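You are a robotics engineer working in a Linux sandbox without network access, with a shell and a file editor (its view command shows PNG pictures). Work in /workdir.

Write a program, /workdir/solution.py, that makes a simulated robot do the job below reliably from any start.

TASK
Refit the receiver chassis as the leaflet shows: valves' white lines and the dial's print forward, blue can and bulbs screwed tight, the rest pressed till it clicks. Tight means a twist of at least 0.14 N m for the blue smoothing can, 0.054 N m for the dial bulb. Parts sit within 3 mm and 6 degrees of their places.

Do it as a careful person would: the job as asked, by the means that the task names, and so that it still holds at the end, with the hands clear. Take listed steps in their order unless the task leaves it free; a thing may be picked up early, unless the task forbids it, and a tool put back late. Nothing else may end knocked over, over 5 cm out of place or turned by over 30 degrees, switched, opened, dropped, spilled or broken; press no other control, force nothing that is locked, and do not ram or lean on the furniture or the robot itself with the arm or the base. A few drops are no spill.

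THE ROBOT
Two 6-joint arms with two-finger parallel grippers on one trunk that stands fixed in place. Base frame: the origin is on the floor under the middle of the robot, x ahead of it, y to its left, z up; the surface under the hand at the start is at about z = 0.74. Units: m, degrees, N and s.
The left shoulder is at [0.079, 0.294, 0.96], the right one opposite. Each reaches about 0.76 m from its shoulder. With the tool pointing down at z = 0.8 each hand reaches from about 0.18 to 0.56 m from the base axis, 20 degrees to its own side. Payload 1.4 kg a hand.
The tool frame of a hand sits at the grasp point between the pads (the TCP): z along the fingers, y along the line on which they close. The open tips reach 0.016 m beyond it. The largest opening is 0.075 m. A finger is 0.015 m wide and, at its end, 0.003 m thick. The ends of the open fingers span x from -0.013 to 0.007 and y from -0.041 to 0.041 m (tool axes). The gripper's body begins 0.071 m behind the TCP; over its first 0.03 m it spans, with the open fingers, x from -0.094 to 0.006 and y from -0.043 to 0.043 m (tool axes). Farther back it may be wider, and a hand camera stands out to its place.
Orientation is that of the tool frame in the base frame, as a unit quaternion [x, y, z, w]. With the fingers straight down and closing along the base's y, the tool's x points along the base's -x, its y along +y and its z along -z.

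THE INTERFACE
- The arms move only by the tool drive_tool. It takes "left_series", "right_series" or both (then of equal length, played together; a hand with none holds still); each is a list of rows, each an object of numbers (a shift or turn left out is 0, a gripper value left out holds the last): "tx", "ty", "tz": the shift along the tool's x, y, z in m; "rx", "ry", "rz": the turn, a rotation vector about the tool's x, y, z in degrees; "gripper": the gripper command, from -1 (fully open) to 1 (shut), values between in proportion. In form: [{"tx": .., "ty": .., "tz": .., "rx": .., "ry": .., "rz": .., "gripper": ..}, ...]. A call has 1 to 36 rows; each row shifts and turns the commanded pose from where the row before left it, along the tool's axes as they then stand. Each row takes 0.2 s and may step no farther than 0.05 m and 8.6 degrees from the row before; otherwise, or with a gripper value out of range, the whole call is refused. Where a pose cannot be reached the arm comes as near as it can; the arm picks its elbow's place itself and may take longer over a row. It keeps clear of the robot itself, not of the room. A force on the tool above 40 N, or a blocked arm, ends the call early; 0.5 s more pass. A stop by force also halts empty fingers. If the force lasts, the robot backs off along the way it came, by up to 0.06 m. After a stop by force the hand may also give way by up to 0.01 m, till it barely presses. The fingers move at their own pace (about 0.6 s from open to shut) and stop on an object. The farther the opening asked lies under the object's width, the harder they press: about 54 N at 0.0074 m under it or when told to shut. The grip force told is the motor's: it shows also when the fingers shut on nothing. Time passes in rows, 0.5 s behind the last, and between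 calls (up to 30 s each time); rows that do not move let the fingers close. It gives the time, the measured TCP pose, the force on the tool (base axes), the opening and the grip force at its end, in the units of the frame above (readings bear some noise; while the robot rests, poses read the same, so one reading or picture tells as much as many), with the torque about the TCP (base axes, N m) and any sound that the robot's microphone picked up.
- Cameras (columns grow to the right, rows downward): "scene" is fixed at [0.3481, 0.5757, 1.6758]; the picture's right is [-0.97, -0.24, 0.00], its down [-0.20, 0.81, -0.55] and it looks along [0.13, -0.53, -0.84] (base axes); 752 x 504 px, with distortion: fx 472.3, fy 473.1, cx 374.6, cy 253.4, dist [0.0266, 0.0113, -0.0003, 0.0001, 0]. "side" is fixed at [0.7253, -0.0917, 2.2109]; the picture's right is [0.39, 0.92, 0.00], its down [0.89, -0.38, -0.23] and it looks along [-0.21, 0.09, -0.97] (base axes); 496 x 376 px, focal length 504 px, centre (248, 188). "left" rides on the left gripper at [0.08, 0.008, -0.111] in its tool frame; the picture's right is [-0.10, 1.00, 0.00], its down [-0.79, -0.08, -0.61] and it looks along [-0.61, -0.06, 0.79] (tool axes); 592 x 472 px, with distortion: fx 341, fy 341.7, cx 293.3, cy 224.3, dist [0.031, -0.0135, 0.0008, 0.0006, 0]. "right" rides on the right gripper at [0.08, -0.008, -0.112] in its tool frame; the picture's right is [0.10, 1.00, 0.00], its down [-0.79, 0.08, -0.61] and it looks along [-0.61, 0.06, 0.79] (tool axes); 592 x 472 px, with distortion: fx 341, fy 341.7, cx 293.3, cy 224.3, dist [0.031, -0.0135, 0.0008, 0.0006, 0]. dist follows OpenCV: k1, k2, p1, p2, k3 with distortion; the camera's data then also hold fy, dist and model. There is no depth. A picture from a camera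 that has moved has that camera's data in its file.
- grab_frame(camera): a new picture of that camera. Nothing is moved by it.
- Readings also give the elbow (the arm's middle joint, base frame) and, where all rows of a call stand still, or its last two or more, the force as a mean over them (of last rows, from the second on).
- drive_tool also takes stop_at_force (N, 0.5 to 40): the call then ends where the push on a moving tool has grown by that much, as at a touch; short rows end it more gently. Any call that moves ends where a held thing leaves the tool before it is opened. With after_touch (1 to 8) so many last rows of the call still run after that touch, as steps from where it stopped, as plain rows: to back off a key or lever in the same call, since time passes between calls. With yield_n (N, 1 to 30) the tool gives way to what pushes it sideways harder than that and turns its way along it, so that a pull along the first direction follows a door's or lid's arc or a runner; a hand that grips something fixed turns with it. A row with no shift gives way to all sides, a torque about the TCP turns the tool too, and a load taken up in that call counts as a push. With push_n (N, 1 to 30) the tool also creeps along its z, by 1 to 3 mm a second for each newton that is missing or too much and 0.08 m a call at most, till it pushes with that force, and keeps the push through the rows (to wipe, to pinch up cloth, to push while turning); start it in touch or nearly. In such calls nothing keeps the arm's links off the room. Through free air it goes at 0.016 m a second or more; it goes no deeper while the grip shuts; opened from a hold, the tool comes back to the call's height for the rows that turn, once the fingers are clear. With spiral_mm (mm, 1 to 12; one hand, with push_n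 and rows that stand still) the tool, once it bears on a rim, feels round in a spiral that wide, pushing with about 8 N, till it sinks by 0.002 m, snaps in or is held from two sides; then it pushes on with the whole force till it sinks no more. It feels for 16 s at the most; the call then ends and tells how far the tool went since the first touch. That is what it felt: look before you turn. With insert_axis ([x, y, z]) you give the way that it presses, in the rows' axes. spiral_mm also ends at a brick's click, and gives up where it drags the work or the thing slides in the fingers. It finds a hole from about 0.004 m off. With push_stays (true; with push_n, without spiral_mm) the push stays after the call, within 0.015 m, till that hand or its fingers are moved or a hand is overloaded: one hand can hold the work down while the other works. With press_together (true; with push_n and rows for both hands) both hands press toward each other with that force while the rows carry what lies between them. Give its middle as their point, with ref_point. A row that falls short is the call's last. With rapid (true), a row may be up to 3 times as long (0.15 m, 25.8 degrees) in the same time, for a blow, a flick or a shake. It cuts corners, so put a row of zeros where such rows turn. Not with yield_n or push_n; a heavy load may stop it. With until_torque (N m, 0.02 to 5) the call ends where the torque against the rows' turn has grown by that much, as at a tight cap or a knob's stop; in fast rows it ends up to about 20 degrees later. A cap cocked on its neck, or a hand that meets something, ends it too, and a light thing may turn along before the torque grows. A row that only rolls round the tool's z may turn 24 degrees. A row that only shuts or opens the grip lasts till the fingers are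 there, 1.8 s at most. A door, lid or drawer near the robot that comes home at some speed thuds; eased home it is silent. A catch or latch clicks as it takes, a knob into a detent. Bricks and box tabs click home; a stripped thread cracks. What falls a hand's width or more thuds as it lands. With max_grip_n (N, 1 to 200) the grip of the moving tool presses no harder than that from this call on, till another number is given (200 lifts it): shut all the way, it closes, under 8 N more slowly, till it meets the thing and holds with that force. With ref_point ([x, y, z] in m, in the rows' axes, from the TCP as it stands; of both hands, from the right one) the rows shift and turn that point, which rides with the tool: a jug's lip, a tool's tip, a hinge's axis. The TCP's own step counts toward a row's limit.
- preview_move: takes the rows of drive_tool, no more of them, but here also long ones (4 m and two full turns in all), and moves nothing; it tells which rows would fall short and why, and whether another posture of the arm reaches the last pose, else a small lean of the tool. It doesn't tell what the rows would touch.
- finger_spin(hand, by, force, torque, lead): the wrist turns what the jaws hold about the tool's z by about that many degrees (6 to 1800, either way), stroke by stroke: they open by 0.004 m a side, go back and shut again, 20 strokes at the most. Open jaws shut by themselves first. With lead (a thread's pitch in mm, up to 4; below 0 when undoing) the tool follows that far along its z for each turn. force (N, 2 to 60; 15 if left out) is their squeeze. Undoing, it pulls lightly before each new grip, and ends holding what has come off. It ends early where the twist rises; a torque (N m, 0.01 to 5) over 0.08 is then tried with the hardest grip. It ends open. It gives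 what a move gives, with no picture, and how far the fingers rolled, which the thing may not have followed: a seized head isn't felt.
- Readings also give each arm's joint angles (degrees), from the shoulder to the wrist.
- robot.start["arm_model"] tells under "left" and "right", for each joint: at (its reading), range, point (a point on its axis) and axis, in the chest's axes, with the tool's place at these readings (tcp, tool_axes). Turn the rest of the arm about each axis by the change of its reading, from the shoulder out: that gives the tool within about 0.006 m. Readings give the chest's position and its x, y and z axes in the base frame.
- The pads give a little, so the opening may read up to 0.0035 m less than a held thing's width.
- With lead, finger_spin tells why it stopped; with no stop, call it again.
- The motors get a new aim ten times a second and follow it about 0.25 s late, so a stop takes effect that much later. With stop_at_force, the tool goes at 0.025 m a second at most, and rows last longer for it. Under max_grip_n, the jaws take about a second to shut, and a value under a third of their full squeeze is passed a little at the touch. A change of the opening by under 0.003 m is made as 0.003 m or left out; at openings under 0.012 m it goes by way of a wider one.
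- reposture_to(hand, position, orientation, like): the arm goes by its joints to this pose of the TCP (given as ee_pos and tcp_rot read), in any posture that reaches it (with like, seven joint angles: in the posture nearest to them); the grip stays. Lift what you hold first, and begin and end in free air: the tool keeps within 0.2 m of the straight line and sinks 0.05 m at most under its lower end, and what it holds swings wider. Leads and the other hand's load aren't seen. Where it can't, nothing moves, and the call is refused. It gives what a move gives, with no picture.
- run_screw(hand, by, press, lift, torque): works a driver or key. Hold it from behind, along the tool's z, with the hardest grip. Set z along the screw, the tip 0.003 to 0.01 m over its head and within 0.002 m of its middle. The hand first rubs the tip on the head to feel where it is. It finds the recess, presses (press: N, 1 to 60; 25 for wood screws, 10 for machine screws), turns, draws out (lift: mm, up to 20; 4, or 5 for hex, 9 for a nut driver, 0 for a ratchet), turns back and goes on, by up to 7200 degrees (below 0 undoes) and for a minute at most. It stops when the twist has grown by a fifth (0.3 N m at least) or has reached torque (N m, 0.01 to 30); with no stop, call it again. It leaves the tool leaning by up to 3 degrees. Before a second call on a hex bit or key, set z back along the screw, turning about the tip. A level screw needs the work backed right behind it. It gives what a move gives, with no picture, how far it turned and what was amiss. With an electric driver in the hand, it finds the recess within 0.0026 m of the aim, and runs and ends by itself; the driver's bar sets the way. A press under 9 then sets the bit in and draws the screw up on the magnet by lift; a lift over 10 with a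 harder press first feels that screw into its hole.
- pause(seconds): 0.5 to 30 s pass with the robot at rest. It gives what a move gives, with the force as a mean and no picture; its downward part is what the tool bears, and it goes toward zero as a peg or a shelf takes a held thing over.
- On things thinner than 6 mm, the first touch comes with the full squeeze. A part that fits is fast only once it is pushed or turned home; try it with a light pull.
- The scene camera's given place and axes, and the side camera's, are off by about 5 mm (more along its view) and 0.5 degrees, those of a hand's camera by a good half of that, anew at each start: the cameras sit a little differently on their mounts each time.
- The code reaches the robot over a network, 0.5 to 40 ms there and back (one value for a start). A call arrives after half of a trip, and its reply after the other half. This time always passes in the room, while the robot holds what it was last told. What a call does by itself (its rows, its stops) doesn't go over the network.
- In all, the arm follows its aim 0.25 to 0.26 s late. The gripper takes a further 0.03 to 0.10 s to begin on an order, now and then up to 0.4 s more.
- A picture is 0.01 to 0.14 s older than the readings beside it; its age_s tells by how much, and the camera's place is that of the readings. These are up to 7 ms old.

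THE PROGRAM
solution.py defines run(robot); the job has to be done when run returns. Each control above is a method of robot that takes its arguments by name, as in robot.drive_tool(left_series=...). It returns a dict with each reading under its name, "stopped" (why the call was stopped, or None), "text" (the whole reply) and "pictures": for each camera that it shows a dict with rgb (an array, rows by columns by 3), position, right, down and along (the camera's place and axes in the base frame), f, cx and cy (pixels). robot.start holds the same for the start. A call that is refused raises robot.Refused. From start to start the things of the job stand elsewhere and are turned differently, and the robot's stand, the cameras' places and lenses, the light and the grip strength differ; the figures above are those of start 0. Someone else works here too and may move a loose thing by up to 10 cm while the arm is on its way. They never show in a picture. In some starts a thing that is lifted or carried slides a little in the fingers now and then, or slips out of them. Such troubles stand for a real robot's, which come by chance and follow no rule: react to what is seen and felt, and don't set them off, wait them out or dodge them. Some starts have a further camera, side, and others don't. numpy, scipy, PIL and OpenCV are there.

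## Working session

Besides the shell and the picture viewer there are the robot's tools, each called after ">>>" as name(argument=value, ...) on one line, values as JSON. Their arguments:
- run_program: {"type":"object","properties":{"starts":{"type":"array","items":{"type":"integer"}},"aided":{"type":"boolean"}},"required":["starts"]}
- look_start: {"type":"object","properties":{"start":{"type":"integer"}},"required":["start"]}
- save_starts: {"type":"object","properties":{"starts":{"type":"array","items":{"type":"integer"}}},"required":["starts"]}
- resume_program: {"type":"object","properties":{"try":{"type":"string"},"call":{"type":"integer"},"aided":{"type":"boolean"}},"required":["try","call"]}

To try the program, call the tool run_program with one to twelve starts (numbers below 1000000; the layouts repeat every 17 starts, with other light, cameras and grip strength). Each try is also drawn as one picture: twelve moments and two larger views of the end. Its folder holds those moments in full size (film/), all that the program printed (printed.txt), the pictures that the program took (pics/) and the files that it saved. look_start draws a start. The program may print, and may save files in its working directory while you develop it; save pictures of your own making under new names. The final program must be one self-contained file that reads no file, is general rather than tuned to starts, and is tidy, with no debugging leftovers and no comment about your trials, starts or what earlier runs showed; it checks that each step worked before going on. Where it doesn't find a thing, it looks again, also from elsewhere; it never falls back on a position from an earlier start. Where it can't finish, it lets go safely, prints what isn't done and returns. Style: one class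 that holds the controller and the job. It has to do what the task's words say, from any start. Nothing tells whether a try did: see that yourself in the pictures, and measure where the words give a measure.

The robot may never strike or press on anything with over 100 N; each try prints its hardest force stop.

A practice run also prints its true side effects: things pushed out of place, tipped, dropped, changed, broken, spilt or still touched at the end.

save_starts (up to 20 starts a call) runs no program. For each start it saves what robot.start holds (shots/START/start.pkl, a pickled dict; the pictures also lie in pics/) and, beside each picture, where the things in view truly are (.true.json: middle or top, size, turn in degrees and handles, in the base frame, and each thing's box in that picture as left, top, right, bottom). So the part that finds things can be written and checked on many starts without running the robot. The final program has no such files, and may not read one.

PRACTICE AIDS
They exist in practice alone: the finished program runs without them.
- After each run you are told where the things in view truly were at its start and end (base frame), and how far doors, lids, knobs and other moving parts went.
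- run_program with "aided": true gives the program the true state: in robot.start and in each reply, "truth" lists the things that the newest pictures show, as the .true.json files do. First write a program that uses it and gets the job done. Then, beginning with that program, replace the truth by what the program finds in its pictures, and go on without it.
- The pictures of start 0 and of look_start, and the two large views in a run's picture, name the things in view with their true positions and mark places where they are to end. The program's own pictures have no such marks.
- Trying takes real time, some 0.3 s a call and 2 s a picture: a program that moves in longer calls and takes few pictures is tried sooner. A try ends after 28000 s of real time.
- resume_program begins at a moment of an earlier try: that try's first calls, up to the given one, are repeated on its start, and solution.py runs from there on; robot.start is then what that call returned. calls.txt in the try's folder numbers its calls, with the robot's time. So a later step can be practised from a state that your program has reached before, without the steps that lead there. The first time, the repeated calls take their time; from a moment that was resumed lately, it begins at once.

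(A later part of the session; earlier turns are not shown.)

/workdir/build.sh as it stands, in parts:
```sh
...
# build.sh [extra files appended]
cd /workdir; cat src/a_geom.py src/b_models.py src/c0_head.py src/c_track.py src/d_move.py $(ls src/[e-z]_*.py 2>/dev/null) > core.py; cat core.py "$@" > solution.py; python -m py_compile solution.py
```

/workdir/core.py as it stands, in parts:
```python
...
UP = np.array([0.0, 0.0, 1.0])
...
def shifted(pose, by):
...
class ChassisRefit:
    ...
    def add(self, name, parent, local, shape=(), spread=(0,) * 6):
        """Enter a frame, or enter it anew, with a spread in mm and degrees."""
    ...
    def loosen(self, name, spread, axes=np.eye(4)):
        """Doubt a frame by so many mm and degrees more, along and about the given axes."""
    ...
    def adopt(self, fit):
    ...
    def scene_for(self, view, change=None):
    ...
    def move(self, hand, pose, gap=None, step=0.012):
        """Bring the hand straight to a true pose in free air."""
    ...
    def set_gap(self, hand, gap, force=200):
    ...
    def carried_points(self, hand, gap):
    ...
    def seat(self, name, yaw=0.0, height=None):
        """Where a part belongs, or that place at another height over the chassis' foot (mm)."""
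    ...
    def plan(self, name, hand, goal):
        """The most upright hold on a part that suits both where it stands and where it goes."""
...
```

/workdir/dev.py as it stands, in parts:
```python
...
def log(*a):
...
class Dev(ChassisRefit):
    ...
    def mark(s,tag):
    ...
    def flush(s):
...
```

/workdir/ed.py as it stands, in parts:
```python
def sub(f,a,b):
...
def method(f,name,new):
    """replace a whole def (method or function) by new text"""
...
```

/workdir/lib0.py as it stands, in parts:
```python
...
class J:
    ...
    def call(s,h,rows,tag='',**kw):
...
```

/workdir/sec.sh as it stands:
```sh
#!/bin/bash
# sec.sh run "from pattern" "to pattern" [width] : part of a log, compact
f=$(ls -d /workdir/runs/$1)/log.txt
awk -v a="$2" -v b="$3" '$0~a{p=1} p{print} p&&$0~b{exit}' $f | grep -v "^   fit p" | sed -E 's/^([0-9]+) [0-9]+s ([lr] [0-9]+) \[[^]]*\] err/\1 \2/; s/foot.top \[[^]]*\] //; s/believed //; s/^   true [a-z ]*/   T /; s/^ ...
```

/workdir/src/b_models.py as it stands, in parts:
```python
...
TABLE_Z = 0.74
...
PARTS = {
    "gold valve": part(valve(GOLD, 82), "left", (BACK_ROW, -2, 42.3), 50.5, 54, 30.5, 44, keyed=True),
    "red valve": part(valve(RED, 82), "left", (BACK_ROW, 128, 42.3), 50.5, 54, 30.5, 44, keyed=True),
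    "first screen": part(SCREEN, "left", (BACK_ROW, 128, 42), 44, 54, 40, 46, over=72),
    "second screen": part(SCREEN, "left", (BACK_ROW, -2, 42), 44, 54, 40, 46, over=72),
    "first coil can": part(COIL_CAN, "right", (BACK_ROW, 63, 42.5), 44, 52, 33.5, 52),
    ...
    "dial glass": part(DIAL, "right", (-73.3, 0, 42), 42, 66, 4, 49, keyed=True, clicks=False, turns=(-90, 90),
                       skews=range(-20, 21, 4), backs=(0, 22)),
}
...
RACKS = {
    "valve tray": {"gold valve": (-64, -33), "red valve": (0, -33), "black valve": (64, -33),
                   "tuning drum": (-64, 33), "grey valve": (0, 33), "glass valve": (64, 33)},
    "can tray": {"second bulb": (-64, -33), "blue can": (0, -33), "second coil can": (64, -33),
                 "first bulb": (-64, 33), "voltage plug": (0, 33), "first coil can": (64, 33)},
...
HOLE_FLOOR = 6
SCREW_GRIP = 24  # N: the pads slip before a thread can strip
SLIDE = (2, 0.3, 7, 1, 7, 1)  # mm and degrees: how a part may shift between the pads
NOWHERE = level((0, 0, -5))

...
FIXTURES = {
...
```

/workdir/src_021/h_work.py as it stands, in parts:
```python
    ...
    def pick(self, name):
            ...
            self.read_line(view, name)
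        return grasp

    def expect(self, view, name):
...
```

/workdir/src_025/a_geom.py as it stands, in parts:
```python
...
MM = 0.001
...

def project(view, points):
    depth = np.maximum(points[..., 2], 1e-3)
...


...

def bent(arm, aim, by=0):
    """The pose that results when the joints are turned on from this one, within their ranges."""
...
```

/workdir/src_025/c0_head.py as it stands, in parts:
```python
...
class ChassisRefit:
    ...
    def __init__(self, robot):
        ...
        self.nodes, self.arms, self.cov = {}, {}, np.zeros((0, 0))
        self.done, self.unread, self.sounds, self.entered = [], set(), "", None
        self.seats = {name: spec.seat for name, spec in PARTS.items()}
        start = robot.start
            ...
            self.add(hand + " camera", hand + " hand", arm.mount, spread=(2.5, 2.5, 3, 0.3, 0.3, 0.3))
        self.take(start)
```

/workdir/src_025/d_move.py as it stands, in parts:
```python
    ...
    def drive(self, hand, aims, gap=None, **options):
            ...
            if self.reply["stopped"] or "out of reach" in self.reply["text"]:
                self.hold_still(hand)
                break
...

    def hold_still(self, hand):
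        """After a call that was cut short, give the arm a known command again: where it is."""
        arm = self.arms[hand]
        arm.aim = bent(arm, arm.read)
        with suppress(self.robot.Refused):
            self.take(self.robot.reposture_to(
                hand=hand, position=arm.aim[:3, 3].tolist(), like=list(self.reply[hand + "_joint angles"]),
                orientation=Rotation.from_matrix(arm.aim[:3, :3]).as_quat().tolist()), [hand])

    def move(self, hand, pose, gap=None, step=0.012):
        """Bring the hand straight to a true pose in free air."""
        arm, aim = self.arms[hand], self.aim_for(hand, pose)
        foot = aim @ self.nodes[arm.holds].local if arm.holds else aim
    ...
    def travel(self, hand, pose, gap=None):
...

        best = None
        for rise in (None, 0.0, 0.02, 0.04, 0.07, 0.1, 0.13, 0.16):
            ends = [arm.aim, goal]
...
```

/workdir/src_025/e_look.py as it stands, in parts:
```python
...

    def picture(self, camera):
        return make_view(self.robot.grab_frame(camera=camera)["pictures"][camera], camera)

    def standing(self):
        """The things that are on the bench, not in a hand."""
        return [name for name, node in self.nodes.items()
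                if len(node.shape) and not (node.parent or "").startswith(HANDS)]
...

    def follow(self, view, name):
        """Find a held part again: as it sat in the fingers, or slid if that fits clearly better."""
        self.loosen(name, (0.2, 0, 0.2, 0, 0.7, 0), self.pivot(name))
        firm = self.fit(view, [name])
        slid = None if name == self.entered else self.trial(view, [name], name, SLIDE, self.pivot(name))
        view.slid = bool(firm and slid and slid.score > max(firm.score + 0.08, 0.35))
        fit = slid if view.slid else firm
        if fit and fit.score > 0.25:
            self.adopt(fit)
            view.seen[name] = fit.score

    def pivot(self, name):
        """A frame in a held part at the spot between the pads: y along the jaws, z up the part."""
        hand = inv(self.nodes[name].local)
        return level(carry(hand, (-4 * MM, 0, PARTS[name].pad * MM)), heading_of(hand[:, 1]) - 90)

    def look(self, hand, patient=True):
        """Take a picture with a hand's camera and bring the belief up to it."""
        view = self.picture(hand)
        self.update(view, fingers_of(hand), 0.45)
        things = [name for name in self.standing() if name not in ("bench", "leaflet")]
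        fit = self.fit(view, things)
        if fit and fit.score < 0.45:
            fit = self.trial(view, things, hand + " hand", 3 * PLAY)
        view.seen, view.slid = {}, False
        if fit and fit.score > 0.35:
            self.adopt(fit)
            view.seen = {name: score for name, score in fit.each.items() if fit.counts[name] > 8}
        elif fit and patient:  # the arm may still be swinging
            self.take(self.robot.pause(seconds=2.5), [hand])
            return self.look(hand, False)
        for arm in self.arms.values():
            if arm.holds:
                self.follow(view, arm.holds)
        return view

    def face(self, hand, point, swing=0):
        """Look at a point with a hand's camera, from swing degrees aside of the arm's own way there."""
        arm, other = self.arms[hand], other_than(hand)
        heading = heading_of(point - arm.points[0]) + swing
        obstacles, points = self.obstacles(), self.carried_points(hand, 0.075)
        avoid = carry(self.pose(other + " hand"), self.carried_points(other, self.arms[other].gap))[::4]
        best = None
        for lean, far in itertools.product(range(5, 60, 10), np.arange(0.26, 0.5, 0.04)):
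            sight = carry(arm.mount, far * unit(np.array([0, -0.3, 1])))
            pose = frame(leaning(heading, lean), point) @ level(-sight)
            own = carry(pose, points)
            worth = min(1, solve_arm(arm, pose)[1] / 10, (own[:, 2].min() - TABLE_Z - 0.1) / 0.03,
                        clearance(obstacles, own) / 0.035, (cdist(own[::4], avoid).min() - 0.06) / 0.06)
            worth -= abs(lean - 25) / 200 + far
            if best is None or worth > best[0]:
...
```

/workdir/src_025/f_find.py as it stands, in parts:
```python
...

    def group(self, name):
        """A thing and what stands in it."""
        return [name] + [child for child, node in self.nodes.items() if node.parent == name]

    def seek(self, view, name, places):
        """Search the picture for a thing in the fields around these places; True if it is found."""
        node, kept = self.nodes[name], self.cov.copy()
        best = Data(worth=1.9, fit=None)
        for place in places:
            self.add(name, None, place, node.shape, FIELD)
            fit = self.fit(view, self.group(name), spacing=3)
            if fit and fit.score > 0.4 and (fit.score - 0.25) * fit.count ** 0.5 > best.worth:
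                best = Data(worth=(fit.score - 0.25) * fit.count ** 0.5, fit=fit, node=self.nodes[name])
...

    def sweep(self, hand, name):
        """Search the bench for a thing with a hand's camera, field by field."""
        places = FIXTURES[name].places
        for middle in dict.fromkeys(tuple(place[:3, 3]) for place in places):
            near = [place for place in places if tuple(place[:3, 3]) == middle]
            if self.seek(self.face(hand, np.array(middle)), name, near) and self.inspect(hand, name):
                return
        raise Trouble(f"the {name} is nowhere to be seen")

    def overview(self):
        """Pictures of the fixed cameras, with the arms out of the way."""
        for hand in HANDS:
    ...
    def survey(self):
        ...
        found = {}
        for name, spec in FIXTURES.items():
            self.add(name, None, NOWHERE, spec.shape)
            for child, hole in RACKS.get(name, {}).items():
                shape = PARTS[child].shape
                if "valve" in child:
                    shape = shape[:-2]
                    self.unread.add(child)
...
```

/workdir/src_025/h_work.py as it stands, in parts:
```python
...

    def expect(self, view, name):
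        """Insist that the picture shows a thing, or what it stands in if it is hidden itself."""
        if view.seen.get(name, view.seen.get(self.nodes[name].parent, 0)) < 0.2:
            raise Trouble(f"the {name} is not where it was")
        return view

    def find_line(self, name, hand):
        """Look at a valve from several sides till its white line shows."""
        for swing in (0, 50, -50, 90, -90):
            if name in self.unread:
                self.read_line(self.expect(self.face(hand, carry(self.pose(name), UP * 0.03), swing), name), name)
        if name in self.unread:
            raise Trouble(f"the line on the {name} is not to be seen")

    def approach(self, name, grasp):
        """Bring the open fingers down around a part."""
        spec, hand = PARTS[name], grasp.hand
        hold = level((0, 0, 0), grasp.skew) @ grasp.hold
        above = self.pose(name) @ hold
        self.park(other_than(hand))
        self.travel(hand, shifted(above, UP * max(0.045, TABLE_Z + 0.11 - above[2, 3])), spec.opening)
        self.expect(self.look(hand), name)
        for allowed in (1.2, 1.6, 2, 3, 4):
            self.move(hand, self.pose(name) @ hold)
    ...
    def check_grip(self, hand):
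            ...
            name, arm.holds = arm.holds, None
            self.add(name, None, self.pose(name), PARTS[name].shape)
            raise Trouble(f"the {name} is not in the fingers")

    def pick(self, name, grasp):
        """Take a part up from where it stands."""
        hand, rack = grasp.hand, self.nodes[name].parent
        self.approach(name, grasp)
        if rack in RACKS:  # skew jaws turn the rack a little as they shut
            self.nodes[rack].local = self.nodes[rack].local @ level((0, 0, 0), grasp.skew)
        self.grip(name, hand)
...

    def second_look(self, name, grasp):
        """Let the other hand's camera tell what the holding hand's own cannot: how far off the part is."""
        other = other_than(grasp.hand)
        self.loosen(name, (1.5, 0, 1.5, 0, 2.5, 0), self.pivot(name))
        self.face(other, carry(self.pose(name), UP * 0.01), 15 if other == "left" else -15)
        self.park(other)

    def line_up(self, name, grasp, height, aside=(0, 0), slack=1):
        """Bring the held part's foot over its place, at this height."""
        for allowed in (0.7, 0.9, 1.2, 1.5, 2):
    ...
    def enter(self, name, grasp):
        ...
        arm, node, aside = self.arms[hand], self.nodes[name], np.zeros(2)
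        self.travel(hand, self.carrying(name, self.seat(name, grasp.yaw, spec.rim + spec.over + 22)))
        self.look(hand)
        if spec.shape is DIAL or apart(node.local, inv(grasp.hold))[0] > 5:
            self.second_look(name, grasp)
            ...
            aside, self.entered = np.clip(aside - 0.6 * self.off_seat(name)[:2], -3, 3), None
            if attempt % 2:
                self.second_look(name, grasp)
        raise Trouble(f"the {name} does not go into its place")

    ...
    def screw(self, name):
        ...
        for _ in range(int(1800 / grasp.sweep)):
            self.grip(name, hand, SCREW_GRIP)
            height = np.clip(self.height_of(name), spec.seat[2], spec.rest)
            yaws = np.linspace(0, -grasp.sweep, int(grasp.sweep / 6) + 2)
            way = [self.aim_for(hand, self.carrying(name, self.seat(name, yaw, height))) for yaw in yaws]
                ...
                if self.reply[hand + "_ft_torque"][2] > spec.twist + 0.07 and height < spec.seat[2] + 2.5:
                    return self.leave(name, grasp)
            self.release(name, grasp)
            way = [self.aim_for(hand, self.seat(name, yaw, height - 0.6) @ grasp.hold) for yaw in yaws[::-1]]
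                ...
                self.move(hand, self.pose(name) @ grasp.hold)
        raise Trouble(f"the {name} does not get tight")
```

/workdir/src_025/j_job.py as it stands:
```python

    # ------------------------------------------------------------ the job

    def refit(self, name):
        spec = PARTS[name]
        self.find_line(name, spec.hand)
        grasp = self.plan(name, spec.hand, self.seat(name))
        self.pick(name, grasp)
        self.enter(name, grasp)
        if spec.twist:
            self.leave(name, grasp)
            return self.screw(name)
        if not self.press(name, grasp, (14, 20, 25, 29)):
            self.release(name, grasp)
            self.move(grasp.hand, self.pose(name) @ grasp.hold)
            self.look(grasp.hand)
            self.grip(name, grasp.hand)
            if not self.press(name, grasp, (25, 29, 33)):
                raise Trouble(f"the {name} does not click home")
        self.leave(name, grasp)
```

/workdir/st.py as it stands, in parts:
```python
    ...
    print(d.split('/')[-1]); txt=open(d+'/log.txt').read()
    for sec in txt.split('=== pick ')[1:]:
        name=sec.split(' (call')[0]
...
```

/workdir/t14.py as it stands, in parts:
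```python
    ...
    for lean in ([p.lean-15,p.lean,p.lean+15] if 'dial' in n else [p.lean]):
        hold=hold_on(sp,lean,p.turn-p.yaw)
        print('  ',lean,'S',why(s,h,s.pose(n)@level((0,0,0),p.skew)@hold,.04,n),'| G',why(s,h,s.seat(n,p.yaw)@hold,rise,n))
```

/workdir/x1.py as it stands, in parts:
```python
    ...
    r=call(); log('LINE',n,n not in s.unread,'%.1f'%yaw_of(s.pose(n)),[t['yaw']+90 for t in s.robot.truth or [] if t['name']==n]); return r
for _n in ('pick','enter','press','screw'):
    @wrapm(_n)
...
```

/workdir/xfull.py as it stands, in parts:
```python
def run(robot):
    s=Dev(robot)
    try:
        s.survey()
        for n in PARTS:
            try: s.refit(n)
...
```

```bash
cd /workdir && sed -i 's/for lean in (\[p.lean-15,p.lean,p.lean+15\] if .dial. in n else \[p.lean\]):/for lean,back in (itertools.product((40,45,50,55,60),(0,22,35)) if "dial" in n else [(p.lean,0)]):/; s/hold=hold_on(sp,lean,p.turn-p.yaw)/hold=hold_on(sp,lean,p.turn-p.yaw,back)/; s/print(.  .,lean,/print("  ",lean,back,/' t14.py && python t14.py dial 10
```

```text
10 src [503 -406] -77 goal [547 -5] 7 plan 60 90 -8 0.23
   40 0 S reach 58 [-17 31 117 -6 76 -17] room 9 bench | G reach -3 [24 74 14 77 52 -69] room 11 black valve
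   40 22 S reach 53 [-19 27 122 -8 75 -18] room 7 bench | G reach -2 [21 74 14 79 51 -72] room 9 black valve
   40 35 S reach 50 [-19 26 125 -9 74 -19] room 6 bench | G reach -1 [20 74 14 80 51 -73] room 10 black valve
   45 0 S reach 53 [-18 30 122 -16 74 -17] room 9 bench | G reach 0 [22 74 15 74 47 -69] room 6 black valve
   45 22 S reach 48 [-19 27 127 -18 73 -18] room 7 bench | G reach 1 [20 69 25 72 46 -72] room 5 black valve
   45 35 S reach 45 [-20 25 130 -19 72 -18] room 5 bench | G reach 2 [19 68 27 72 46 -74] room 8 black valve
   50 0 S reach 49 [-19 30 126 -25 72 -16] room 8 bench | G reach 3 [21 67 32 63 41 -69] room 1 black valve
   50 22 S reach 43 [-20 27 132 -27 71 -17] room 6 bench | G reach 4 [19 66 34 65 41 -72] room 1 black valve
   50 35 S reach 40 [-21 26 135 -28 70 -18] room 5 bench | G reach 4 [17 65 35 66 41 -74] room 9 black valve
   55 0 S reach 44 [-20 31 131 -35 70 -15] room 8 bench | G reach 7 [20 64 40 57 36 -69] room -1 black valve
   55 22 S reach 39 [-21 28 136 -37 69 -16] room 6 bench | G reach 7 [17 64 40 60 36 -72] room 2 black valve
   55 35 S reach 36 [-22 27 139 -38 68 -16] room 4 bench | G reach 7 [16 64 40 62 35 -75] room 9 black valve
   60 0 S reach 41 [-20 33 134 -46 68 -13] room 7 bench | G reach 10 [19 63 45 51 31 -68] room -4 voltage plug
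   60 22 S reach 36 [-22 30 139 -48 67 -14] room 5 bench | G reach 9 [16 63 45 55 31 -72] room 3 black valve
   60 35 S reach 33 [-23 29 142 -49 66 -15] room 4 bench | G reach 9 [15 63 44 58 30 -75] room 9 black valve
```

```bash
cd /workdir && python - <<'E'
from ed import *
sub('src/b_models.py',"backs=(0, 22)","backs=(0, 35)")
sub('src/b_models.py',"SLIDE = (2, 0.3, 7, 1, 7, 1)  # mm and degrees: how a part may shift between the pads\n",
"""SLIDE, SWIVEL = (2, 0.3, 7, 0.5, 1, 0.5), (3, 0.3, 7, 1, 7, 1)  # mm and degrees: how a part may shift between the pads
SCREENS = ["first screen", "second screen"]
""")
sub('src/a_geom.py','''def project(view, points):''','''def painted_out(view, points):
    """The view without the thing that these points (in the camera) outline."""
    mask = np.zeros(view.size.shape, np.uint8)
    cv2.fillConvexPoly(mask, cv2.convexHull(project(view, points).round().astype(np.int32)), 1)
    image = cv2.inpaint(view.image.astype(np.uint8), cv2.dilate(mask, np.ones((5, 5))), 3, cv2.INPAINT_TELEA)
    return softened(Data(**{**vars(view), "image": image.astype(np.float32)}), 0.1)


def project(view, points):''')
sub('src/a_geom.py','''def bent(arm, aim, by=0):''','''def limb(arm, pose):
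    """Points along the arm from the elbow to the tool."""
    points = np.vstack([chain(arm, solve_arm(arm, pose)[0])[2][2:], pose[:3, 3]])
    return np.linspace(points[:-1], points[1:], 6).reshape(-1, 3)


def bent(arm, aim, by=0):''')
sub('src/c0_head.py','''        self.take(start)
''','''        for name, spec in FIXTURES.items():
            self.add(name, None, NOWHERE, spec.shape)
            for child, hole in RACKS.get(name, {}).items():
                self.add(child, name, level(np.r_[hole, HOLE_FLOOR] * MM), self.shape_of(child), (0.6, 0.6, 0, 0.5, 0.5, 0))
        self.take(start)
''')
sub('src/c0_head.py','''        self.done, self.unread, self.sounds, self.entered = [], set(), "", None
''','''        self.done, self.missed, self.sounds, self.entered, self.grasp = [], set(), "", None, None
        self.unread = {name for name in PARTS if "valve" in name}
''')
method('src/d_move.py','hold_still','''
    def hold_still(self, hand):
        """After a call that was cut short, give the arms a known command again: where they are."""
        self.take(self.reply)
        for arm in self.arms.values():
            arm.aim = bent(arm, arm.read)
        aim = self.arms[hand].aim
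        with suppress(self.robot.Refused):
            self.take(self.robot.reposture_to(
                hand=hand, position=aim[:3, 3].tolist(), like=list(self.reply[hand + "_joint angles"]),
                orientation=Rotation.from_matrix(aim[:3, :3]).as_quat().tolist()))
''')
method('src/e_look.py','picture','''
    def picture(self, camera):
        reply = self.robot.grab_frame(camera=camera)
        self.sounds += str(reply.get("heard", ""))
        return make_view(reply["pictures"][camera], camera)
''')
method('src/e_look.py','follow','''
    def follow(self, view, name):
        """Find a held part again: as it sat in the fingers, or shifted if that fits clearly better."""
        self.loosen(name, (0.2, 0, 0.2, 0, 0.7, 0), self.pivot(name))
        fit = self.fit(view, [name])
        for spread, gain in ((SLIDE, 0.08), (SWIVEL, 0.18)):
            if fit and name != self.entered:
                moved = self.trial(view, [name], name, spread, self.pivot(name))
                if moved and moved.score > max(fit.score + gain, 0.35):
                    fit, view.slid = moved, True
        if fit and fit.score > 0.25:
            self.adopt(fit)
            view.seen[name] = fit.score
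''')
method('src/e_look.py','look','''
    def look(self, hand, patient=True):
        """Take a picture with a hand's camera and bring the belief up to it."""
        view = self.picture(hand)
        self.update(view, fingers_of(hand), 0.45)
        things = [name for name in self.standing() if name not in ("bench", "leaflet")]
        fit = self.fit(view, things)
        if fit and fit.score < 0.45:
            fit = self.trial(view, things, hand + " hand", 3 * PLAY)
        view.seen, view.missing, view.slid = {}, set(), False
        if fit and fit.score > 0.35:
            self.adopt(fit)
            view.seen = {name: score for name, score in fit.each.items() if fit.counts[name] > 8}
            for name in things:
                if fit.counts.get(name, 0) > 40 and view.seen[name] < 0.35 and self.nodes[name].parent is None:
                    self.catch_up(view, name)
        elif fit and patient:  # the arm may still be swinging
            self.take(self.robot.pause(seconds=2.5), [hand])
            return self.look(hand, False)
        for arm in self.arms.values():
            if arm.holds:
                self.follow(view, arm.holds)
        return view

    def catch_up(self, view, name):
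        """Follow a thing that has been pushed a little, or note that it is gone."""
        fit = self.trial(view, self.group(name), name, (7, 7, 0, 0, 0, 3))
        if fit and fit.score > max(view.seen[name] + 0.15, 0.45):
            self.adopt(fit)
            view.seen.update(fit.each)
        elif view.seen[name] < 0.2:
            view.missing.add(name)
''')
sub('src/e_look.py','''                        clearance(obstacles, own) / 0.035, (cdist(own[::4], avoid).min() - 0.06) / 0.06)
''','''                        clearance(obstacles, own) / 0.035, (cdist(own[::4], avoid).min() - 0.06) / 0.06,
                        (cdist(limb(arm, pose), other_limb).min() - 0.12) / 0.06)
''')
sub('src/e_look.py','''        best = None
        for lean, far in''','''        other_limb, best = limb(self.arms[other], self.arms[other].read), None
        for lean, far in''')
method('src/f_find.py','group','''
    def group(self, name):
        """A thing and what stands in it."""
        return [name] + [child for child, node in self.nodes.items() if node.parent == name]

    def known(self, name):
        return self.pose(name)[2, 3] > 0

    def shape_of(self, name):
        """A part's shape; a valve's is without its white line till that has been seen."""
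        return PARTS[name].shape[:-2] if name in self.unread else PARTS[name].shape
''')
sub('src/f_find.py','''        best = Data(worth=1.9, fit=None)
''','''        best = Data(worth=1.9, fit=None)
        for twin, (shape, pose) in self.scene_for(view).items():
            if shape is node.shape and twin != name and self.known(twin) and pose[2, 3] > 0.05:
                view = painted_out(view, carry(pose, outline_points(shape, 3)))
''')
method('src/f_find.py','sweep','''
    def sweep(self, hand, name):
        """Search the bench for a thing with a hand's camera, field by field."""
        places = FIXTURES[name].places
        for middle in dict.fromkeys(tuple(place[:3, 3]) for place in places):
            self.nodes[name].local = NOWHERE
            near = [place for place in places if tuple(place[:3, 3]) == middle]
            if self.seek(self.face(hand, np.array(middle)), name, near) and self.inspect(hand, name):
                return
        self.nodes[name].local = NOWHERE
''')
method('src/f_find.py','survey','''
    def survey(self, doubted=()):
        """Seek from afar whatever is not where it is believed to be, then
        look at that from near by, which also shows each arm's errors."""
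        views, first_time = self.overview(), not any(map(self.known, SCREENS))
        for view in views:
            self.update(view, ["bench"])
        lost = {}
        for name in FIXTURES:
            if self.nodes[name].parent is None and not any(self.update(view, self.group(name), 0.42, spacing=3) for view in views):
                lost[name] = [self.pose(name) @ level((0, 0, 0), yaw) for yaw in (0, -22, 22)] + FIXTURES[name].places
                self.nodes[name].local = NOWHERE
        for name, places in lost.items():
            if not any(self.seek(view, name, places) for view in views):
                self.nodes[name].local = places[0]
        if first_time and all(map(self.known, SCREENS)):
            self.nodes.update(zip(SCREENS, sorted(map(self.nodes.get, SCREENS), key=lambda node: node.local[0, 3])))
        for hand, name in itertools.product(HANDS[::-1], FIXTURES):
            if hand in FIXTURES[name].hands and (name in lost or name in doubted):
                self.park(other_than(hand))
                wanted = name == "chassis" or set(self.group(name)) & set(PARTS)
                if not (self.known(name) and self.inspect(hand, name)) and wanted:
                    self.sweep(hand, name)
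''')
E
```

```text
(no output)
```

```bash
cd /workdir && python - <<'E'
from ed import *
sub('src/b_models.py',"NOWHERE = level((0, 0, -5))","NOWHERE = level((0, 0, -500))")
sub('src/c0_head.py','''        self.done, self.missed, self.sounds, self.entered, self.grasp = [], set(), "", None, None
''','''        self.done, self.threaded, self.missed, self.astray = set(), set(), set(), set()
        self.sounds, self.entered, self.grasp = "", None, None
''')
method('src/h_work.py','expect','''
    def expect(self, view, name):
        """Insist that the picture shows a thing, or what it stands in if it is hidden itself."""
        parent = self.nodes[name].parent
        if view.seen.get(name, view.seen.get(parent, 0)) < 0.2:
            self.missed.add(parent or name)
            if name in PARTS and name not in FIXTURES and view.seen.get(parent, 0 if parent else 1) > 0.4:
                self.astray.add(name)
            raise Trouble(f"the {name} is not where it was")
        return view

    def look_around(self, hand, name):
        """Before going down among things: the one wanted is there, and no other has been moved."""
        moved = self.expect(self.look(hand), name).missing - self.missed
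        self.missed |= moved
        if moved:
            raise Trouble(f"the {' and the '.join(moved)} is not where it was")
''')
sub('src/h_work.py','''spec.opening)
        self.expect(self.look(hand), name)
        for allowed''','''spec.opening)
        self.look_around(hand, name)
        for allowed''')
sub('src/h_work.py','''            self.add(name, None, self.pose(name), PARTS[name].shape)
''','''            self.add(name, None, self.pose(name), PARTS[name].shape)
            self.astray.add(name)
''')
sub('src/h_work.py','''        hand, rack = grasp.hand, self.nodes[name].parent
        self.approach(name, grasp)
''','''        hand, rack = grasp.hand, self.nodes[name].parent
        self.approach(name, grasp)
        self.grasp, grasp.rack, grasp.origin = grasp, rack, self.nodes[name].local
''')
method('src/h_work.py','second_look','''
    def second_look(self, name, grasp):
        """Let the other hand's camera tell what the holding hand's own cannot: how far off the part is."""
        other = other_than(grasp.hand)
        self.loosen(name, (1.5, 0, 1.5, 0, 2.5, 0), self.pivot(name))
        with suppress(Trouble):
            self.face(other, carry(self.pose(name), UP * 0.01), 15 if other == "left" else -15)
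        self.park(other)
''')
sub('src/h_work.py','''spec.rim + spec.over + 22)))
        self.look(hand)
''','''spec.rim + spec.over + 22)))
        self.look_around(hand, "chassis")
''')
sub('src/h_work.py','''            if attempt % 2:
                self.second_look''','''            if attempt % 2:
                self.move(hand, self.carrying(name, self.seat(name, grasp.yaw, spec.rim + 15)))
                self.second_look''')
sub('src/h_work.py','''                    return self.leave(name, grasp)
''','''                    return grasp
''')
sub('src/h_work.py','''        raise Trouble(f"the {name} does not get tight")
''','''        self.threaded.discard(name)
        raise Trouble(f"the {name} does not get tight")
''')
sub('src/h_work.py','''            self.grip(name, hand, SCREW_GRIP)
''','''            self.grip(name, hand, SCREW_GRIP)
            self.grasp, self.entered = grasp, name
''')
open('src/j_job.py','w').write('''
    # ------------------------------------------------------------ the job

    def fetch(self, name):
        """Find a part and take it in the hold that suits its place."""
        spec = PARTS[name]
        if name in self.astray or not self.known(name) or not self.known("chassis"):
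            raise Trouble(f"the {name if self.known('chassis') else 'chassis'} is nowhere to be seen")
        self.find_line(name, spec.hand)
        self.pick(name, self.plan(name, spec.hand, self.seat(name)))

    def press_home(self, name, grasp):
        """Press a part till it clicks, if need be with a new grip that lets it straighten itself."""
        if self.press(name, grasp, (14, 20, 25, 29)):
            return grasp
        self.release(name, grasp)
        self.move(grasp.hand, self.pose(name) @ grasp.hold)
        self.look(grasp.hand)
        self.grip(name, grasp.hand)
        self.entered = name
        if self.press(name, grasp, (25, 29, 33)):
            return grasp
        if name == SCREENS[0]:  # the screens look alike, but each fits only its own valve
            self.seats.update(zip(SCREENS, [self.seats[screen] for screen in SCREENS[::-1]]))
        raise Trouble(f"the {name} does not click home")

    def refit(self, name):
        """Take a part on from wherever it is now till it is fast in its place."""
        spec = PARTS[name]
        if name not in self.threaded:
            if not any(arm.holds for arm in self.arms.values()):
                self.fetch(name)
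            self.enter(name, self.grasp)
            if spec.twist:
                self.threaded.add(name)
                self.leave(name, self.grasp)
        grasp = self.screw(name) if spec.twist else self.press_home(name, self.grasp)
        self.done.add(name)
        self.leave(name, grasp)

    def draw_back(self):
        """Leave a part that stands in its opening there, and lift both hands clear of everything."""
        for hand, arm in self.arms.items():
            self.hold_still(hand)
            arm.droop, arm.doubt = np.zeros(6), 1.0
            with suppress(Trouble):
                if arm.holds and self.entered:
                    self.release(arm.holds, self.grasp)
                pose = self.pose(hand + " hand")
                lowest = carry(pose, self.carried_points(hand, arm.gap))[:, 2].min()
                if lowest < TABLE_Z + 0.14:
                    self.move(hand, shifted(pose, UP * (TABLE_Z + 0.15 - lowest)), step=0.008)
        self.entered = None

    def see_through(self, name):
        """Carry out one step of the leaflet, taking stock afresh after each mishap; True if it is done."""
        self.missed, upset = set(), not self.known("chassis")
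        for _ in range(6):
            try:
                if upset:
                    self.survey(self.missed)
                if name not in self.done:
                    self.refit(name)
                break
            except (Trouble, self.robot.Refused) as trouble:
                print(f"At the {name}: {trouble}.")
                upset = True
                self.draw_back()
        return name in self.done

    def put_back(self, name, grasp):
        """Stand the held part where it was taken from."""
        for height in (0.05, 0.015, 0.001):
            place = self.carrying(name, shifted(self.pose(grasp.rack) @ grasp.origin, UP * height))
            (self.travel if height > 0.02 else self.move)(grasp.hand, place)
            self.look(grasp.hand)
        self.add(name, grasp.rack, grasp.origin, PARTS[name].shape, (1, 1, 0, 0, 0, 2))
        self.arms[grasp.hand].holds = None
        self.set_gap(grasp.hand, PARTS[name].opening)

    def run(self):
        finished = all(self.see_through(name) for name in PARTS)
        for hand, arm in self.arms.items():
            with suppress(Trouble, self.robot.Refused):
                if arm.holds:
                    self.put_back(arm.holds, self.grasp)
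                    self.draw_back()
                self.park(hand)
        print("The chassis is refitted." if finished else
              "Not done: " + ", ".join(name for name in PARTS if name not in self.done) + ".")
''')
open('src/zz_run.txt','w').write('''

def run(robot):
    ChassisRefit(robot).run()
''')
open('xfull.py','w').write('''
@wrapm('draw_back')
def _(s,call):
    log('TROUBLE',traceback.format_exc().strip().split('\\n')[-1]); s.mark('draw_back'); return call()
@wrapm('fetch')
def _(s,call,n):
    s.cur=n; s.mark('fetch '+n); return call()
def run(robot):
    s=Dev(robot)
    try: s.run(); s.picture('scene')
    except Exception: log(traceback.format_exc()); print(traceback.format_exc()[-400:])
    s.flush()
''')
E
sed -i "s/for _n in ('pick','enter','press','screw')/for _n in ('enter','press','screw')/" x1.py; sed -i "s/txt.split('=== pick ')/re.split('=== (?:pick|fetch) ',txt)/" st.py; ./build.sh dev.py x1.py xfull.py; python t10.py 7 6; cat t10.py | head -0
```

```text
7 10s ['chassis scene True [537 -10] -0.3', 'leaflet scene True [702 112] -3.7', 'valve tray scene True [539 232] -4.4', 'first screen scene True [535 356] -0.0', 'second screen scene True [459 369] -0.0', 'can tray scene True [539 -263] -0.2', 'dial stand scene True [645 -402] -57.6']
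6 9s ['chassis scene True [562 -10] -3.6', 'leaflet scene True [717 112] 0.6', 'valve tray scene True [506 255] -3.0', 'first screen scene True [561 358] 0.1', 'second screen scene True [481 402] -0.2', 'can tray scene True [543 -267] -4.9', 'dial stand scene True [517 -414] -67.3']
```

>>> run_program(starts=[7,10], aided=true)

```text
start 7: the program ran to its end; ended at 1211 s after 544 calls; force stops 1, the hardest at 40 N; side effects: none; picture: runs/026_start7/film.png
truly, at the start (base frame, m): receiver chassis middle [0.528, -0.01, 0.784], turned -90.0 degrees; black dial glass middle [0.642, -0.4, 0.774], turned -145.0 degrees; red valve middle [0.535, 0.202, 0.787], turned -69.0 degrees; gold valve middle [0.472, 0.207, 0.787], turned -129.0 degrees; grey valve middle [0.54, 0.268, 0.783], turned -84.0 degrees; glass valve middle [0.604, 0.263, 0.792], turned -109.0 degrees; black valve middle [0.599, 0.197, 0.789], turned -54.0 degrees; cream tuning drum middle [0.477, 0.273, 0.758], turned -94.0 degrees; copper coil can middle [0.602, -0.23, 0.779], turned -90.0 degrees; silver valve screen middle [0.457, 0.371, 0.771], turned -103.0 degrees; copper coil can middle [0.602, -0.296, 0.779], turned -90.0 degrees; silver valve screen middle [0.533, 0.358, 0.771], turned -77.0 degrees; blue smoothing can middle [0.538, -0.296, 0.781], turned -90.0 degrees; green voltage plug middle [0.538, -0.23, 0.758], turned -90.0 degrees; dial bulb middle [0.474, -0.229, 0.761], turned -90.0 degrees; dial bulb middle [0.474, -0.295, 0.761], turned -90.0 degrees
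truly, at the end (base frame, m): receiver chassis middle [0.528, -0.01, 0.784], turned -90.0 degrees; black dial glass middle [0.463, -0.009, 0.81], turned -90.0 degrees; red valve middle [0.596, 0.118, 0.823], turned -90.0 degrees; gold valve middle [0.595, -0.012, 0.823], turned -90.0 degrees; grey valve middle [0.528, 0.052, 0.819], turned -91.0 degrees; glass valve middle [0.527, -0.012, 0.828], turned -90.0 degrees; black valve middle [0.527, -0.076, 0.825], turned -90.0 degrees; cream tuning drum middle [0.528, 0.118, 0.823], turned 150.0 degrees; copper coil can middle [0.596, 0.053, 0.816], turned -91.0 degrees; silver valve screen middle [0.596, 0.118, 0.813], turned -135.0 degrees; copper coil can middle [0.595, -0.077, 0.816], turned -68.0 degrees; silver valve screen middle [0.596, -0.012, 0.813], turned -116.0 degrees; blue smoothing can middle [0.527, -0.14, 0.818], turned -71.0 degrees; green voltage plug middle [0.465, -0.151, 0.796], turned -83.0 degrees; dial bulb middle [0.466, 0.093, 0.812], turned -54.0 degrees; dial bulb middle [0.465, -0.111, 0.812], turned -54.0 degrees
The chassis is refitted.

start 10: the program ran to its end; ended at 408 s after 169 calls; force stops 0; side effects: none; picture: runs/026_start10/film.png
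truly, at the start (base frame, m): receiver chassis middle [0.609, 0.003, 0.784], turned -83.0 degrees; black dial glass middle [0.503, -0.406, 0.774], turned -167.0 degrees; red valve middle [0.552, 0.234, 0.787], turned -60.0 degrees; gold valve middle [0.488, 0.228, 0.787], turned -120.0 degrees; grey valve middle [0.545, 0.3, 0.783], turned -75.0 degrees; glass valve middle [0.609, 0.306, 0.792], turned -100.0 degrees; black valve middle [0.615, 0.24, 0.789], turned -45.0 degrees; cream tuning drum middle [0.482, 0.294, 0.758], turned -85.0 degrees; copper coil can middle [0.592, -0.217, 0.779], turned -89.0 degrees; silver valve screen middle [0.435, 0.403, 0.771], turned -89.0 degrees; copper coil can middle [0.593, -0.283, 0.779], turned -89.0 degrees; silver valve screen middle [0.563, 0.394, 0.771], turned -91.0 degrees; blue smoothing can middle [0.529, -0.284, 0.781], turned -89.0 degrees; green voltage plug middle [0.528, -0.218, 0.758], turned -89.0 degrees; dial bulb middle [0.464, -0.22, 0.761], turned -89.0 degrees; dial bulb middle [0.465, -0.286, 0.761], turned -89.0 degrees
truly, at the end (base frame, m): receiver chassis middle [0.609, 0.003, 0.784], turned -83.0 degrees; black dial glass middle [0.503, -0.406, 0.774], turned -167.0 degrees; red valve middle [0.661, 0.138, 0.823], turned -83.0 degrees; gold valve middle [0.677, 0.009, 0.823], turned -83.0 degrees; grey valve middle [0.545, 0.3, 0.783], turned -75.0 degrees; glass valve middle [0.609, 0.306, 0.792], turned -100.0 degrees; black valve middle [0.615, 0.24, 0.789], turned -45.0 degrees; cream tuning drum middle [0.481, 0.294, 0.758], turned -85.0 degrees; copper coil can middle [0.592, -0.217, 0.779], turned -89.0 degrees; silver valve screen middle [0.661, 0.138, 0.813], turned -120.0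 degrees; copper coil can middle [0.593, -0.283, 0.779], turned -89.0 degrees; silver valve screen middle [0.564, 0.394, 0.771], turned -98.0 degrees; blue smoothing can middle [0.529, -0.284, 0.781], turned -89.0 degrees; green voltage plug middle [0.528, -0.218, 0.758], turned -89.0 degrees; dial bulb middle [0.464, -0.22, 0.761], turned -89.0 degrees; dial bulb middle [0.465, -0.286, 0.761], turned -89.0 degrees
At the second screen: the chassis is not where it was.
At the second screen: the chassis is not where it was.
At the second screen: the chassis is not where it was.
At the second screen: the chassis is not where it was.
At the second screen: the chassis is not where it was.
At the second screen: the chassis is not where it was.
Not done: second screen, first coil can, second coil can, black valve, glass valve, grey valve, blue can, tuning drum, voltage plug, first bulb, second bulb, dial glass.
```

```bash
cd /workdir; grep -n "STOP\|TROUBLE\|SLID\|IMPAT" runs/026_start7/log.txt | cut -c1-220; ./sec.sh 026_start10 "fetch second screen" "draw_back" 200; grep -A30 "enter second screen" runs/026_start10/log.txt | grep "fit p" | head -12 | cut -c1-220;  python st.py 026
```

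```text
600:STOP heard: snap stops so far: 1, the hardest at 40 N stopped in row 9 (left hand): the force on the tool passed its limit at 40 N (the readings are from after the stop); the commanded pose is now the measured one
882:      p342l off [-0.6 1.6] h 100.7 tilt 6.0 ch 0.64 held 0.61 SLID
=== fetch second screen (call 86)
PLAN second screen left lean 60 turn -7.5 yaw -15 skew 0 sweep 0 ease .57
87 l 25 z852.6 [.1 -1.3 1.2 .1 .0 .1] F [0 -0 -0] [.04 .02 -.01] gap 53.8 .0  
 p88l second screen .68 in hand [51.2 1.1 37.2]
89 l 12 z787.9 [-.1 -1.4 1.2 0 .2 .2] F [-1 -0 1] [.00 .01 -.01] gap 53.8 .1  
 p90l second screen .73 in hand [-4.1 1.0 4.2]
91 l 1 z787.8 [.1 -1.4 .9 -.2 .2 .0] F [-0 -1 0] [-.01 .03 -.01] gap 38.4 52.7  
92 l 12 z813.9 [-.1 -1.2 -1.1 -.2 .3 .2] F [-1 0 1] [.02 .04 -.01] gap 38.4 52.7  
 p93l off [-67.3 395.3] h 25.7 tilt .6 ch .00 held .70 
 T [562 393 797] yaw -2 tilt 0 | [560.5 391.3 796.7] yaw .1 tilt .6 
=== enter second screen (call 93)
94 l 28 z940.9 [.5 .6 1.1 .0 .3 0] F [2 -1 0] [.03 .04 -.02] gap 38.4 52.5  
 p95l off [1.2 1.9] h 149.9 tilt .3 ch .00 held .75 
 T [678 11 920] yaw -10 tilt 0 | [674.4 8.4 920.9] yaw -8 tilt .3 
TROUBLE <run_path>.Trouble: the chassis is not where it was
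=== draw_back (call 95)
   fit p95 many 0.60 n=30 
   fit p95 second screen 0.75 n=153 
   fit p95 second screen 0.75 n=154 
   fit p95 second screen 0.74 n=154 
   fit p100 bench 0.73 n=48 
   fit p100 bench 0.81 n=28 
   fit p100 many 0.65 n=827 
   fit p100 leaflet 0.64 n=123 
   fit p100 many 0.69 n=444 
   fit p100 many 0.64 n=293 
   fit p100 dial stand 0.58 n=123 
   fit p102 many 0.72 n=1312 
026_start10
  gold valve      err [ 0.8 -0.1  0. ] rest 51/51.7 n3 tilt1 | 0.7,2.4,76 -0.1,0.1,59 0.3,-0.1,52
  red valve       err [ 0.3 -0.5 -0.3] rest 50/51.3 n3 tilt0 | -2.9,1.3,72 1.5,2.5,63 0.8,-2.6,62 -0.7,-0.4,60 0.1,-0.0,51
  first screen    err [ 0.4 -0.5 -0.4] rest 43/43.3 n2 tilt0 | 2.1,-0.0,147 1.8,0.1,147 0.7,0.5,118 0.2,-1.3,61 -0.1,-0.0,43
026_start7
  gold valve      err [ 0.3  0.2 -0.2] rest 51/51.3 n2 tilt0 | -1.3,1.2,74 0.7,0.4,58 0.4,1.0,60 0.8,-1.6,62 -0.2,1.9,53 1.1,1.6,58 0.9,-0.1,51
  red valve       err [ 0.2  0.  -0.4] rest 51/50.8 n2 tilt0 | -1.6,1.1,76 -0.6,-0.0,57 0.9,-0.6,51
  first screen    err [-0.2  0.4  0.1] rest 43/43.1 n2 tilt0 | -1.1,1.5,146 1.7,1.4,122 -0.7,-0.4,118 -0.3,1.1,54 -0.0,-0.0,43
  second screen   err [ 0.2  0.1 -0.5] rest 43/43.1 n2 tilt0 | 0.1,3.3,144 0.5,-0.9,119 -0.2,2.2,57 0.4,0.2,59 0.1,0.4,43
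  first coil can  err [-1.7 -0.5 -0.2] rest 44/42.6 n3 tilt0 | -0.3,-3.4,75 -1.0,-0.5,54 -0.6,0.6,57 -1.0,-0.4,43
  second coil can err [-1.6 -0.4  0.2] rest 44/44.9 n2 tilt0 | -0.2,-1.2,74 -0.8,0.2,56 -1.3,0.1,54 0.5,-0.4,58 1.9,0.1,52 -1.5,0.9,58 -2.3,1.7,56 0.0,0.5,59 -1.5,0.2,55 -3.5,-1.6,45
  black valve     err [ 0.9 -0.8 -0.1] rest 51/51.3 n3 tilt1 | -1.1,2.4,72 -0.2,1.2,58 0.3,0.8,60 -0.0,0.6,60 0.1,-0.1,51
  glass valve     err [ 1.2 -0.  -0.1] rest 51/52.0 n2 tilt0 | -6.0,5.4,73 0.2,0.2,57 0.2,-0.1,52
  grey valve      err [ 0.8 -0.8 -0.6] rest 51/51.2 n3 tilt0 | -0.0,4.0,75 -0.4,-0.8,59 -0.1,0.0,59 0.3,-0.4,51
  blue can        err [-0.8 -0.5  0.5] rest 48/48.6 n57 tilt0 | -0.6,-1.2,74 -0.4,0.5,57 -2.1,-1.1,49
  tuning drum     err [-0.5 -0.7 -0.5] rest 72/71.6 n2 tilt0 | -0.6,1.6,101 1.7,1.6,90 -0.1,1.0,86 -0.7,0.5,86 -1.6,-2.7,72
  voltage plug    err [0.  0.3 0.9] rest 44/45.2 n1 tilt0 | 1.1,1.4,72 0.9,0.4,57 -1.5,0.9,55 -0.2,-0.6,56 -0.8,-0.5,45
  first bulb      err [-0.9 -0.5 -0.2] rest 60/59.8 n32 tilt0 | 0.3,0.3,88 -1.7,0.1,71 -1.3,-0.3,71 0.2,-0.2,74 -1.5,-2.5,60
  second bulb     err [-1.   0.1  0. ] rest 60/60.4 n35 tilt0 | -1.6,1.1,87 -0.7,-0.0,71 -2.0,-1.3,60
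  dial glass      err [-0.6  1.2 -0.2] rest 48/51.1 n1 tilt0 | -4.6,1.5,88 -4.5,-0.5,90 1.1,0.8,71 -0.0,1.4,71 -1.5,2.1,72 0.5,0.9,71 -0.3,-0.1,51
```

View /workdir/runs/026_start10/my/o095.jpg

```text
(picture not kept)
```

```bash
cd /workdir && ./sec.sh 026_start7 "fetch dial" "LEFT dial" 170;  ./sec.sh 026_start7 "enter tuning" "LEFT tun" 170; sed -n '/TROUBLE/q;p' runs/026_start10/log.txt | grep -c SEEK
```

```text
=== fetch dial glass (call 512)
PLAN dial glass right lean 30 turn 90 yaw 0 skew -20 sweep 0 ease .25
513 r 27 z860.8 [-3.5 1.4 -1.1 -.2 .3 .5] F [-5 1 -0] [.00 -.07 .03] gap 28.6 .1  
 p514r dial glass .51 in hand [20.9 1.6 53.3]
515 r 11 z810.4 [-2.4 -1.5 3.2 -.1 0 .2] F [0 -0 2] [-.03 .01 .00] gap 28.6 .1  
 p516r dial glass .60 in hand [-.1 1.0 5.3]
517 r 7 z804.4 [-3.8 -.9 -1.2 -.2 .2 .2] F [-7 2 -0] [.01 -.08 .01] gap 28.6 .0  
 p518r dial glass .55 in hand [-4.8 -.1 2.1]
519 r 1 z807.4 [-4.3 -1.2 1.7 -.3 .3 .1] F [-2 1 -1] [-.01 -.05 -.01] gap 3.2 58.5  
520 r 12 z832.4 [-6.1 -.4 -3.0 .1 .8 .4] F [0 -0 -0] [.00 -.02 -.01] gap 3.2 59.0  
 p521r off [178.3 -386.8] h 28.3 tilt 1.3 ch .00 held .72 
 T [638 -398 799] yaw -74 tilt 1 | [628.0 -399.9 796.3] yaw -74 tilt 1.3 
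=== enter dial glass (call 521)
523 r 43 z890.9 [-6.1 -4.0 -3.0 -.7 .7 .1] F [-1 0 -0] [.03 .00 .00] gap 3.2 59.0  
 p524r off [-4.6 1.5] h 88.1 tilt 1.6 ch .46 held .73 
 T [459 -10 858] yaw .0 tilt 1 | [448.2 -10.7 856.1] yaw -.6 tilt 1.6 
525 l 16 z1071.7 [1.1 -.9 .8 -.2 0 .8] F [0 -0 0] [.00 -.01 .02] gap 75.0 .1  
 p526l off [-4.5 -.5] h 90.4 tilt .5 ch .68 held .61 
 T [460 -10 858] yaw .0 tilt 1 | [448.3 -12.0 858.4] yaw -.6 tilt .5 
527 l 16 z982.3 [-2.2 -1.8 .4 0 .4 .7] F [0 0 -0] [-.03 .00 -.03] gap 75.0 .0  
528 r 8 z872.2 [-5.6 -3.4 -2.7 -.7 .5 .1] F [0 -1 -2] [-.01 -.04 .00] gap 3.2 59.1  
 p529r off [1.1 .8] h 70.7 tilt 1.0 ch .58 held .84 
 T [465 -10 839] yaw .0 tilt 0 | [453.6 -11.2 838.7] yaw -.5 tilt 1.0 
530 r 7 z872.5 [-5.9 -2.8 -2.7 -.8 .3 .1] F [-2 -1 -1] [.01 -.06 .00] gap 3.2 59.0  
 p531r off [0 1.4] h 71.3 tilt .7 ch .55 held .84 
 T [463 -9 839] yaw .0 tilt 1 | [452.4 -10.4 839.3] yaw -.5 tilt .7 
532 r 7 z873.6 [-5.9 -3.1 -1.2 -.7 .5 .2] F [-1 0 -1] [-.01 .00 -.02] gap 3.2 59.0  
 p533r off [-1.5 2.1] h 72.2 tilt .5 ch .53 held .79 
 T [462 -9 840] yaw .0 tilt 1 | [451.1 -9.7 840.2] yaw -.2 tilt .5 
534 r 7 z871.8 [-6.2 -1.1 -2.5 -.6 .3 .2] F [6 4 -0] [-.04 .06 .01] gap 3.2 59.2  
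 p535r off [.5 .9] h 70.9 tilt .8 ch .57 held .86 
 T [464 -9 838] yaw .0 tilt 2 | [453.0 -10.3 838.9] yaw -.3 tilt .8 
536 r 17 z851.5 [-.3 1.4 .3 .3 -.8 .4] F [1 1 -0] [-.03 -.01 -.07] gap 3.2 58.9  
 p537r off [-.3 -.1] h 51.1 tilt 1.1 ch .60 held .83 
 T [463 -9 819] yaw .0 tilt 2 | [452.3 -11.1 819.1] yaw -.2 tilt 1.1 
=== press dial glass (call 537)
538 r 12 z843.3 [-4.5 -.7 .5 .5 .1 .3] F [-0 0 -1] [.07 -.04 .02] gap 3.2 58.5  
 p539r off [-.5 1.5] h 42.5 tilt 1.4 ch .61 held .82 
 T [463 -9 810] yaw .0 tilt 0 | [452.1 -10.7 810.5] yaw -.4 tilt 1.4 
540 r 1 z841.6 [-4.5 -1.7 -1.3 .1 -.1 .2] F [1 0 -1] [.03 .02 -.01] gap 28.4 .0  
541 r 9 z872.6 [-4.8 -1.8 -1.1 -.4 -.1 .3] F [-1 -1 -1] [-.02 -.02 -.02] gap 28.4 .1  
 p542r dial glass .85 in hand [9.8 .6 29.0]
LEFT dial glass 
=== enter tuning drum (call 340)
341 l 29 z874.3 [-1.4 .1 -1.4 .1 .2 .1] F [-2 -0 -1] [-.05 .00 -.04] gap 49.0 58.8  
 p342l off [-.6 1.6] h 100.7 tilt 6.0 ch .64 held .61 SLID
 T [527 119 854] yaw 240 tilt 7 | [517.0 117.1 852.7] yaw -120 tilt 6.0 
343 l 8 z861.1 [.7 1.1 .4 0 .1 .2] F [8 -5 1] [.03 .04 .04] gap 49.0 59.2  
 p344l off [1.7 1.6] h 89.8 tilt .6 ch .56 held .56 
 T [530 120 840] yaw 240 tilt 1 | [519.9 118.0 841.8] yaw -120 tilt .6 
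345 l 7 z858.9 [-.5 1.1 .8 .1 .1 .2] F [4 -3 -0] [.00 .01 .02] gap 49.0 59.3  
 p346l off [-.1 1.0] h 86.4 tilt .3 ch .53 held .54 
 T [528 120 839] yaw 240 tilt 1 | [518.2 117.5 838.4] yaw -120 tilt .3 
347 l 7 z858.6 [-.9 .8 -.2 -.1 .3 .1] F [5 -2 0] [.02 .01 .02] gap 49.0 59.0  
 p348l off [-.7 .5] h 86.0 tilt .2 ch .54 held .54 
 T [528 119 839] yaw 240 tilt 0 | [517.7 117.1 838.0] yaw -120 tilt .2 
349 l 17 z843.5 [2.7 -2.0 6.0 -.5 -1.0 -.1] F [2 -1 2] [-.06 .01 .01] gap 49.0 59.2  
 p350l off [-1.6 -2.7] h 71.6 tilt 8.9 ch .50 held .50 
 T [528 118 824] yaw 240 tilt 0 | [517.6 115.4 823.4] yaw -120 tilt 8.9 
=== press tuning drum (call 350)
351 l 12 z843.5 [-.4 -.2 3.1 -.2 -.1 -.1] F [-3 1 -0] [-.02 .04 -.02] gap 49.0 59.0  
352 l 16 z842.3 [-.5 0 1.9 -.4 -.2 .2] F [-2 1 -1] [.27 .52 .04] gap 49.0 59.1  {'heard': 'snap'}
353 l 1 z842.6 [-1.3 -.1 2.5 -.3 0 .1] F [-2 0 0] [-.06 .00 .03] gap 64.0 .1  
354 l 9 z872.4 [-.6 1.4 .1 0 .2 .3] F [1 0 1] [.01 -.01 -.03] gap 64.0 .1  
 p355l tuning drum .73 in hand [-4.5 2.5 37.5]
LEFT tuning drum snap
7
```

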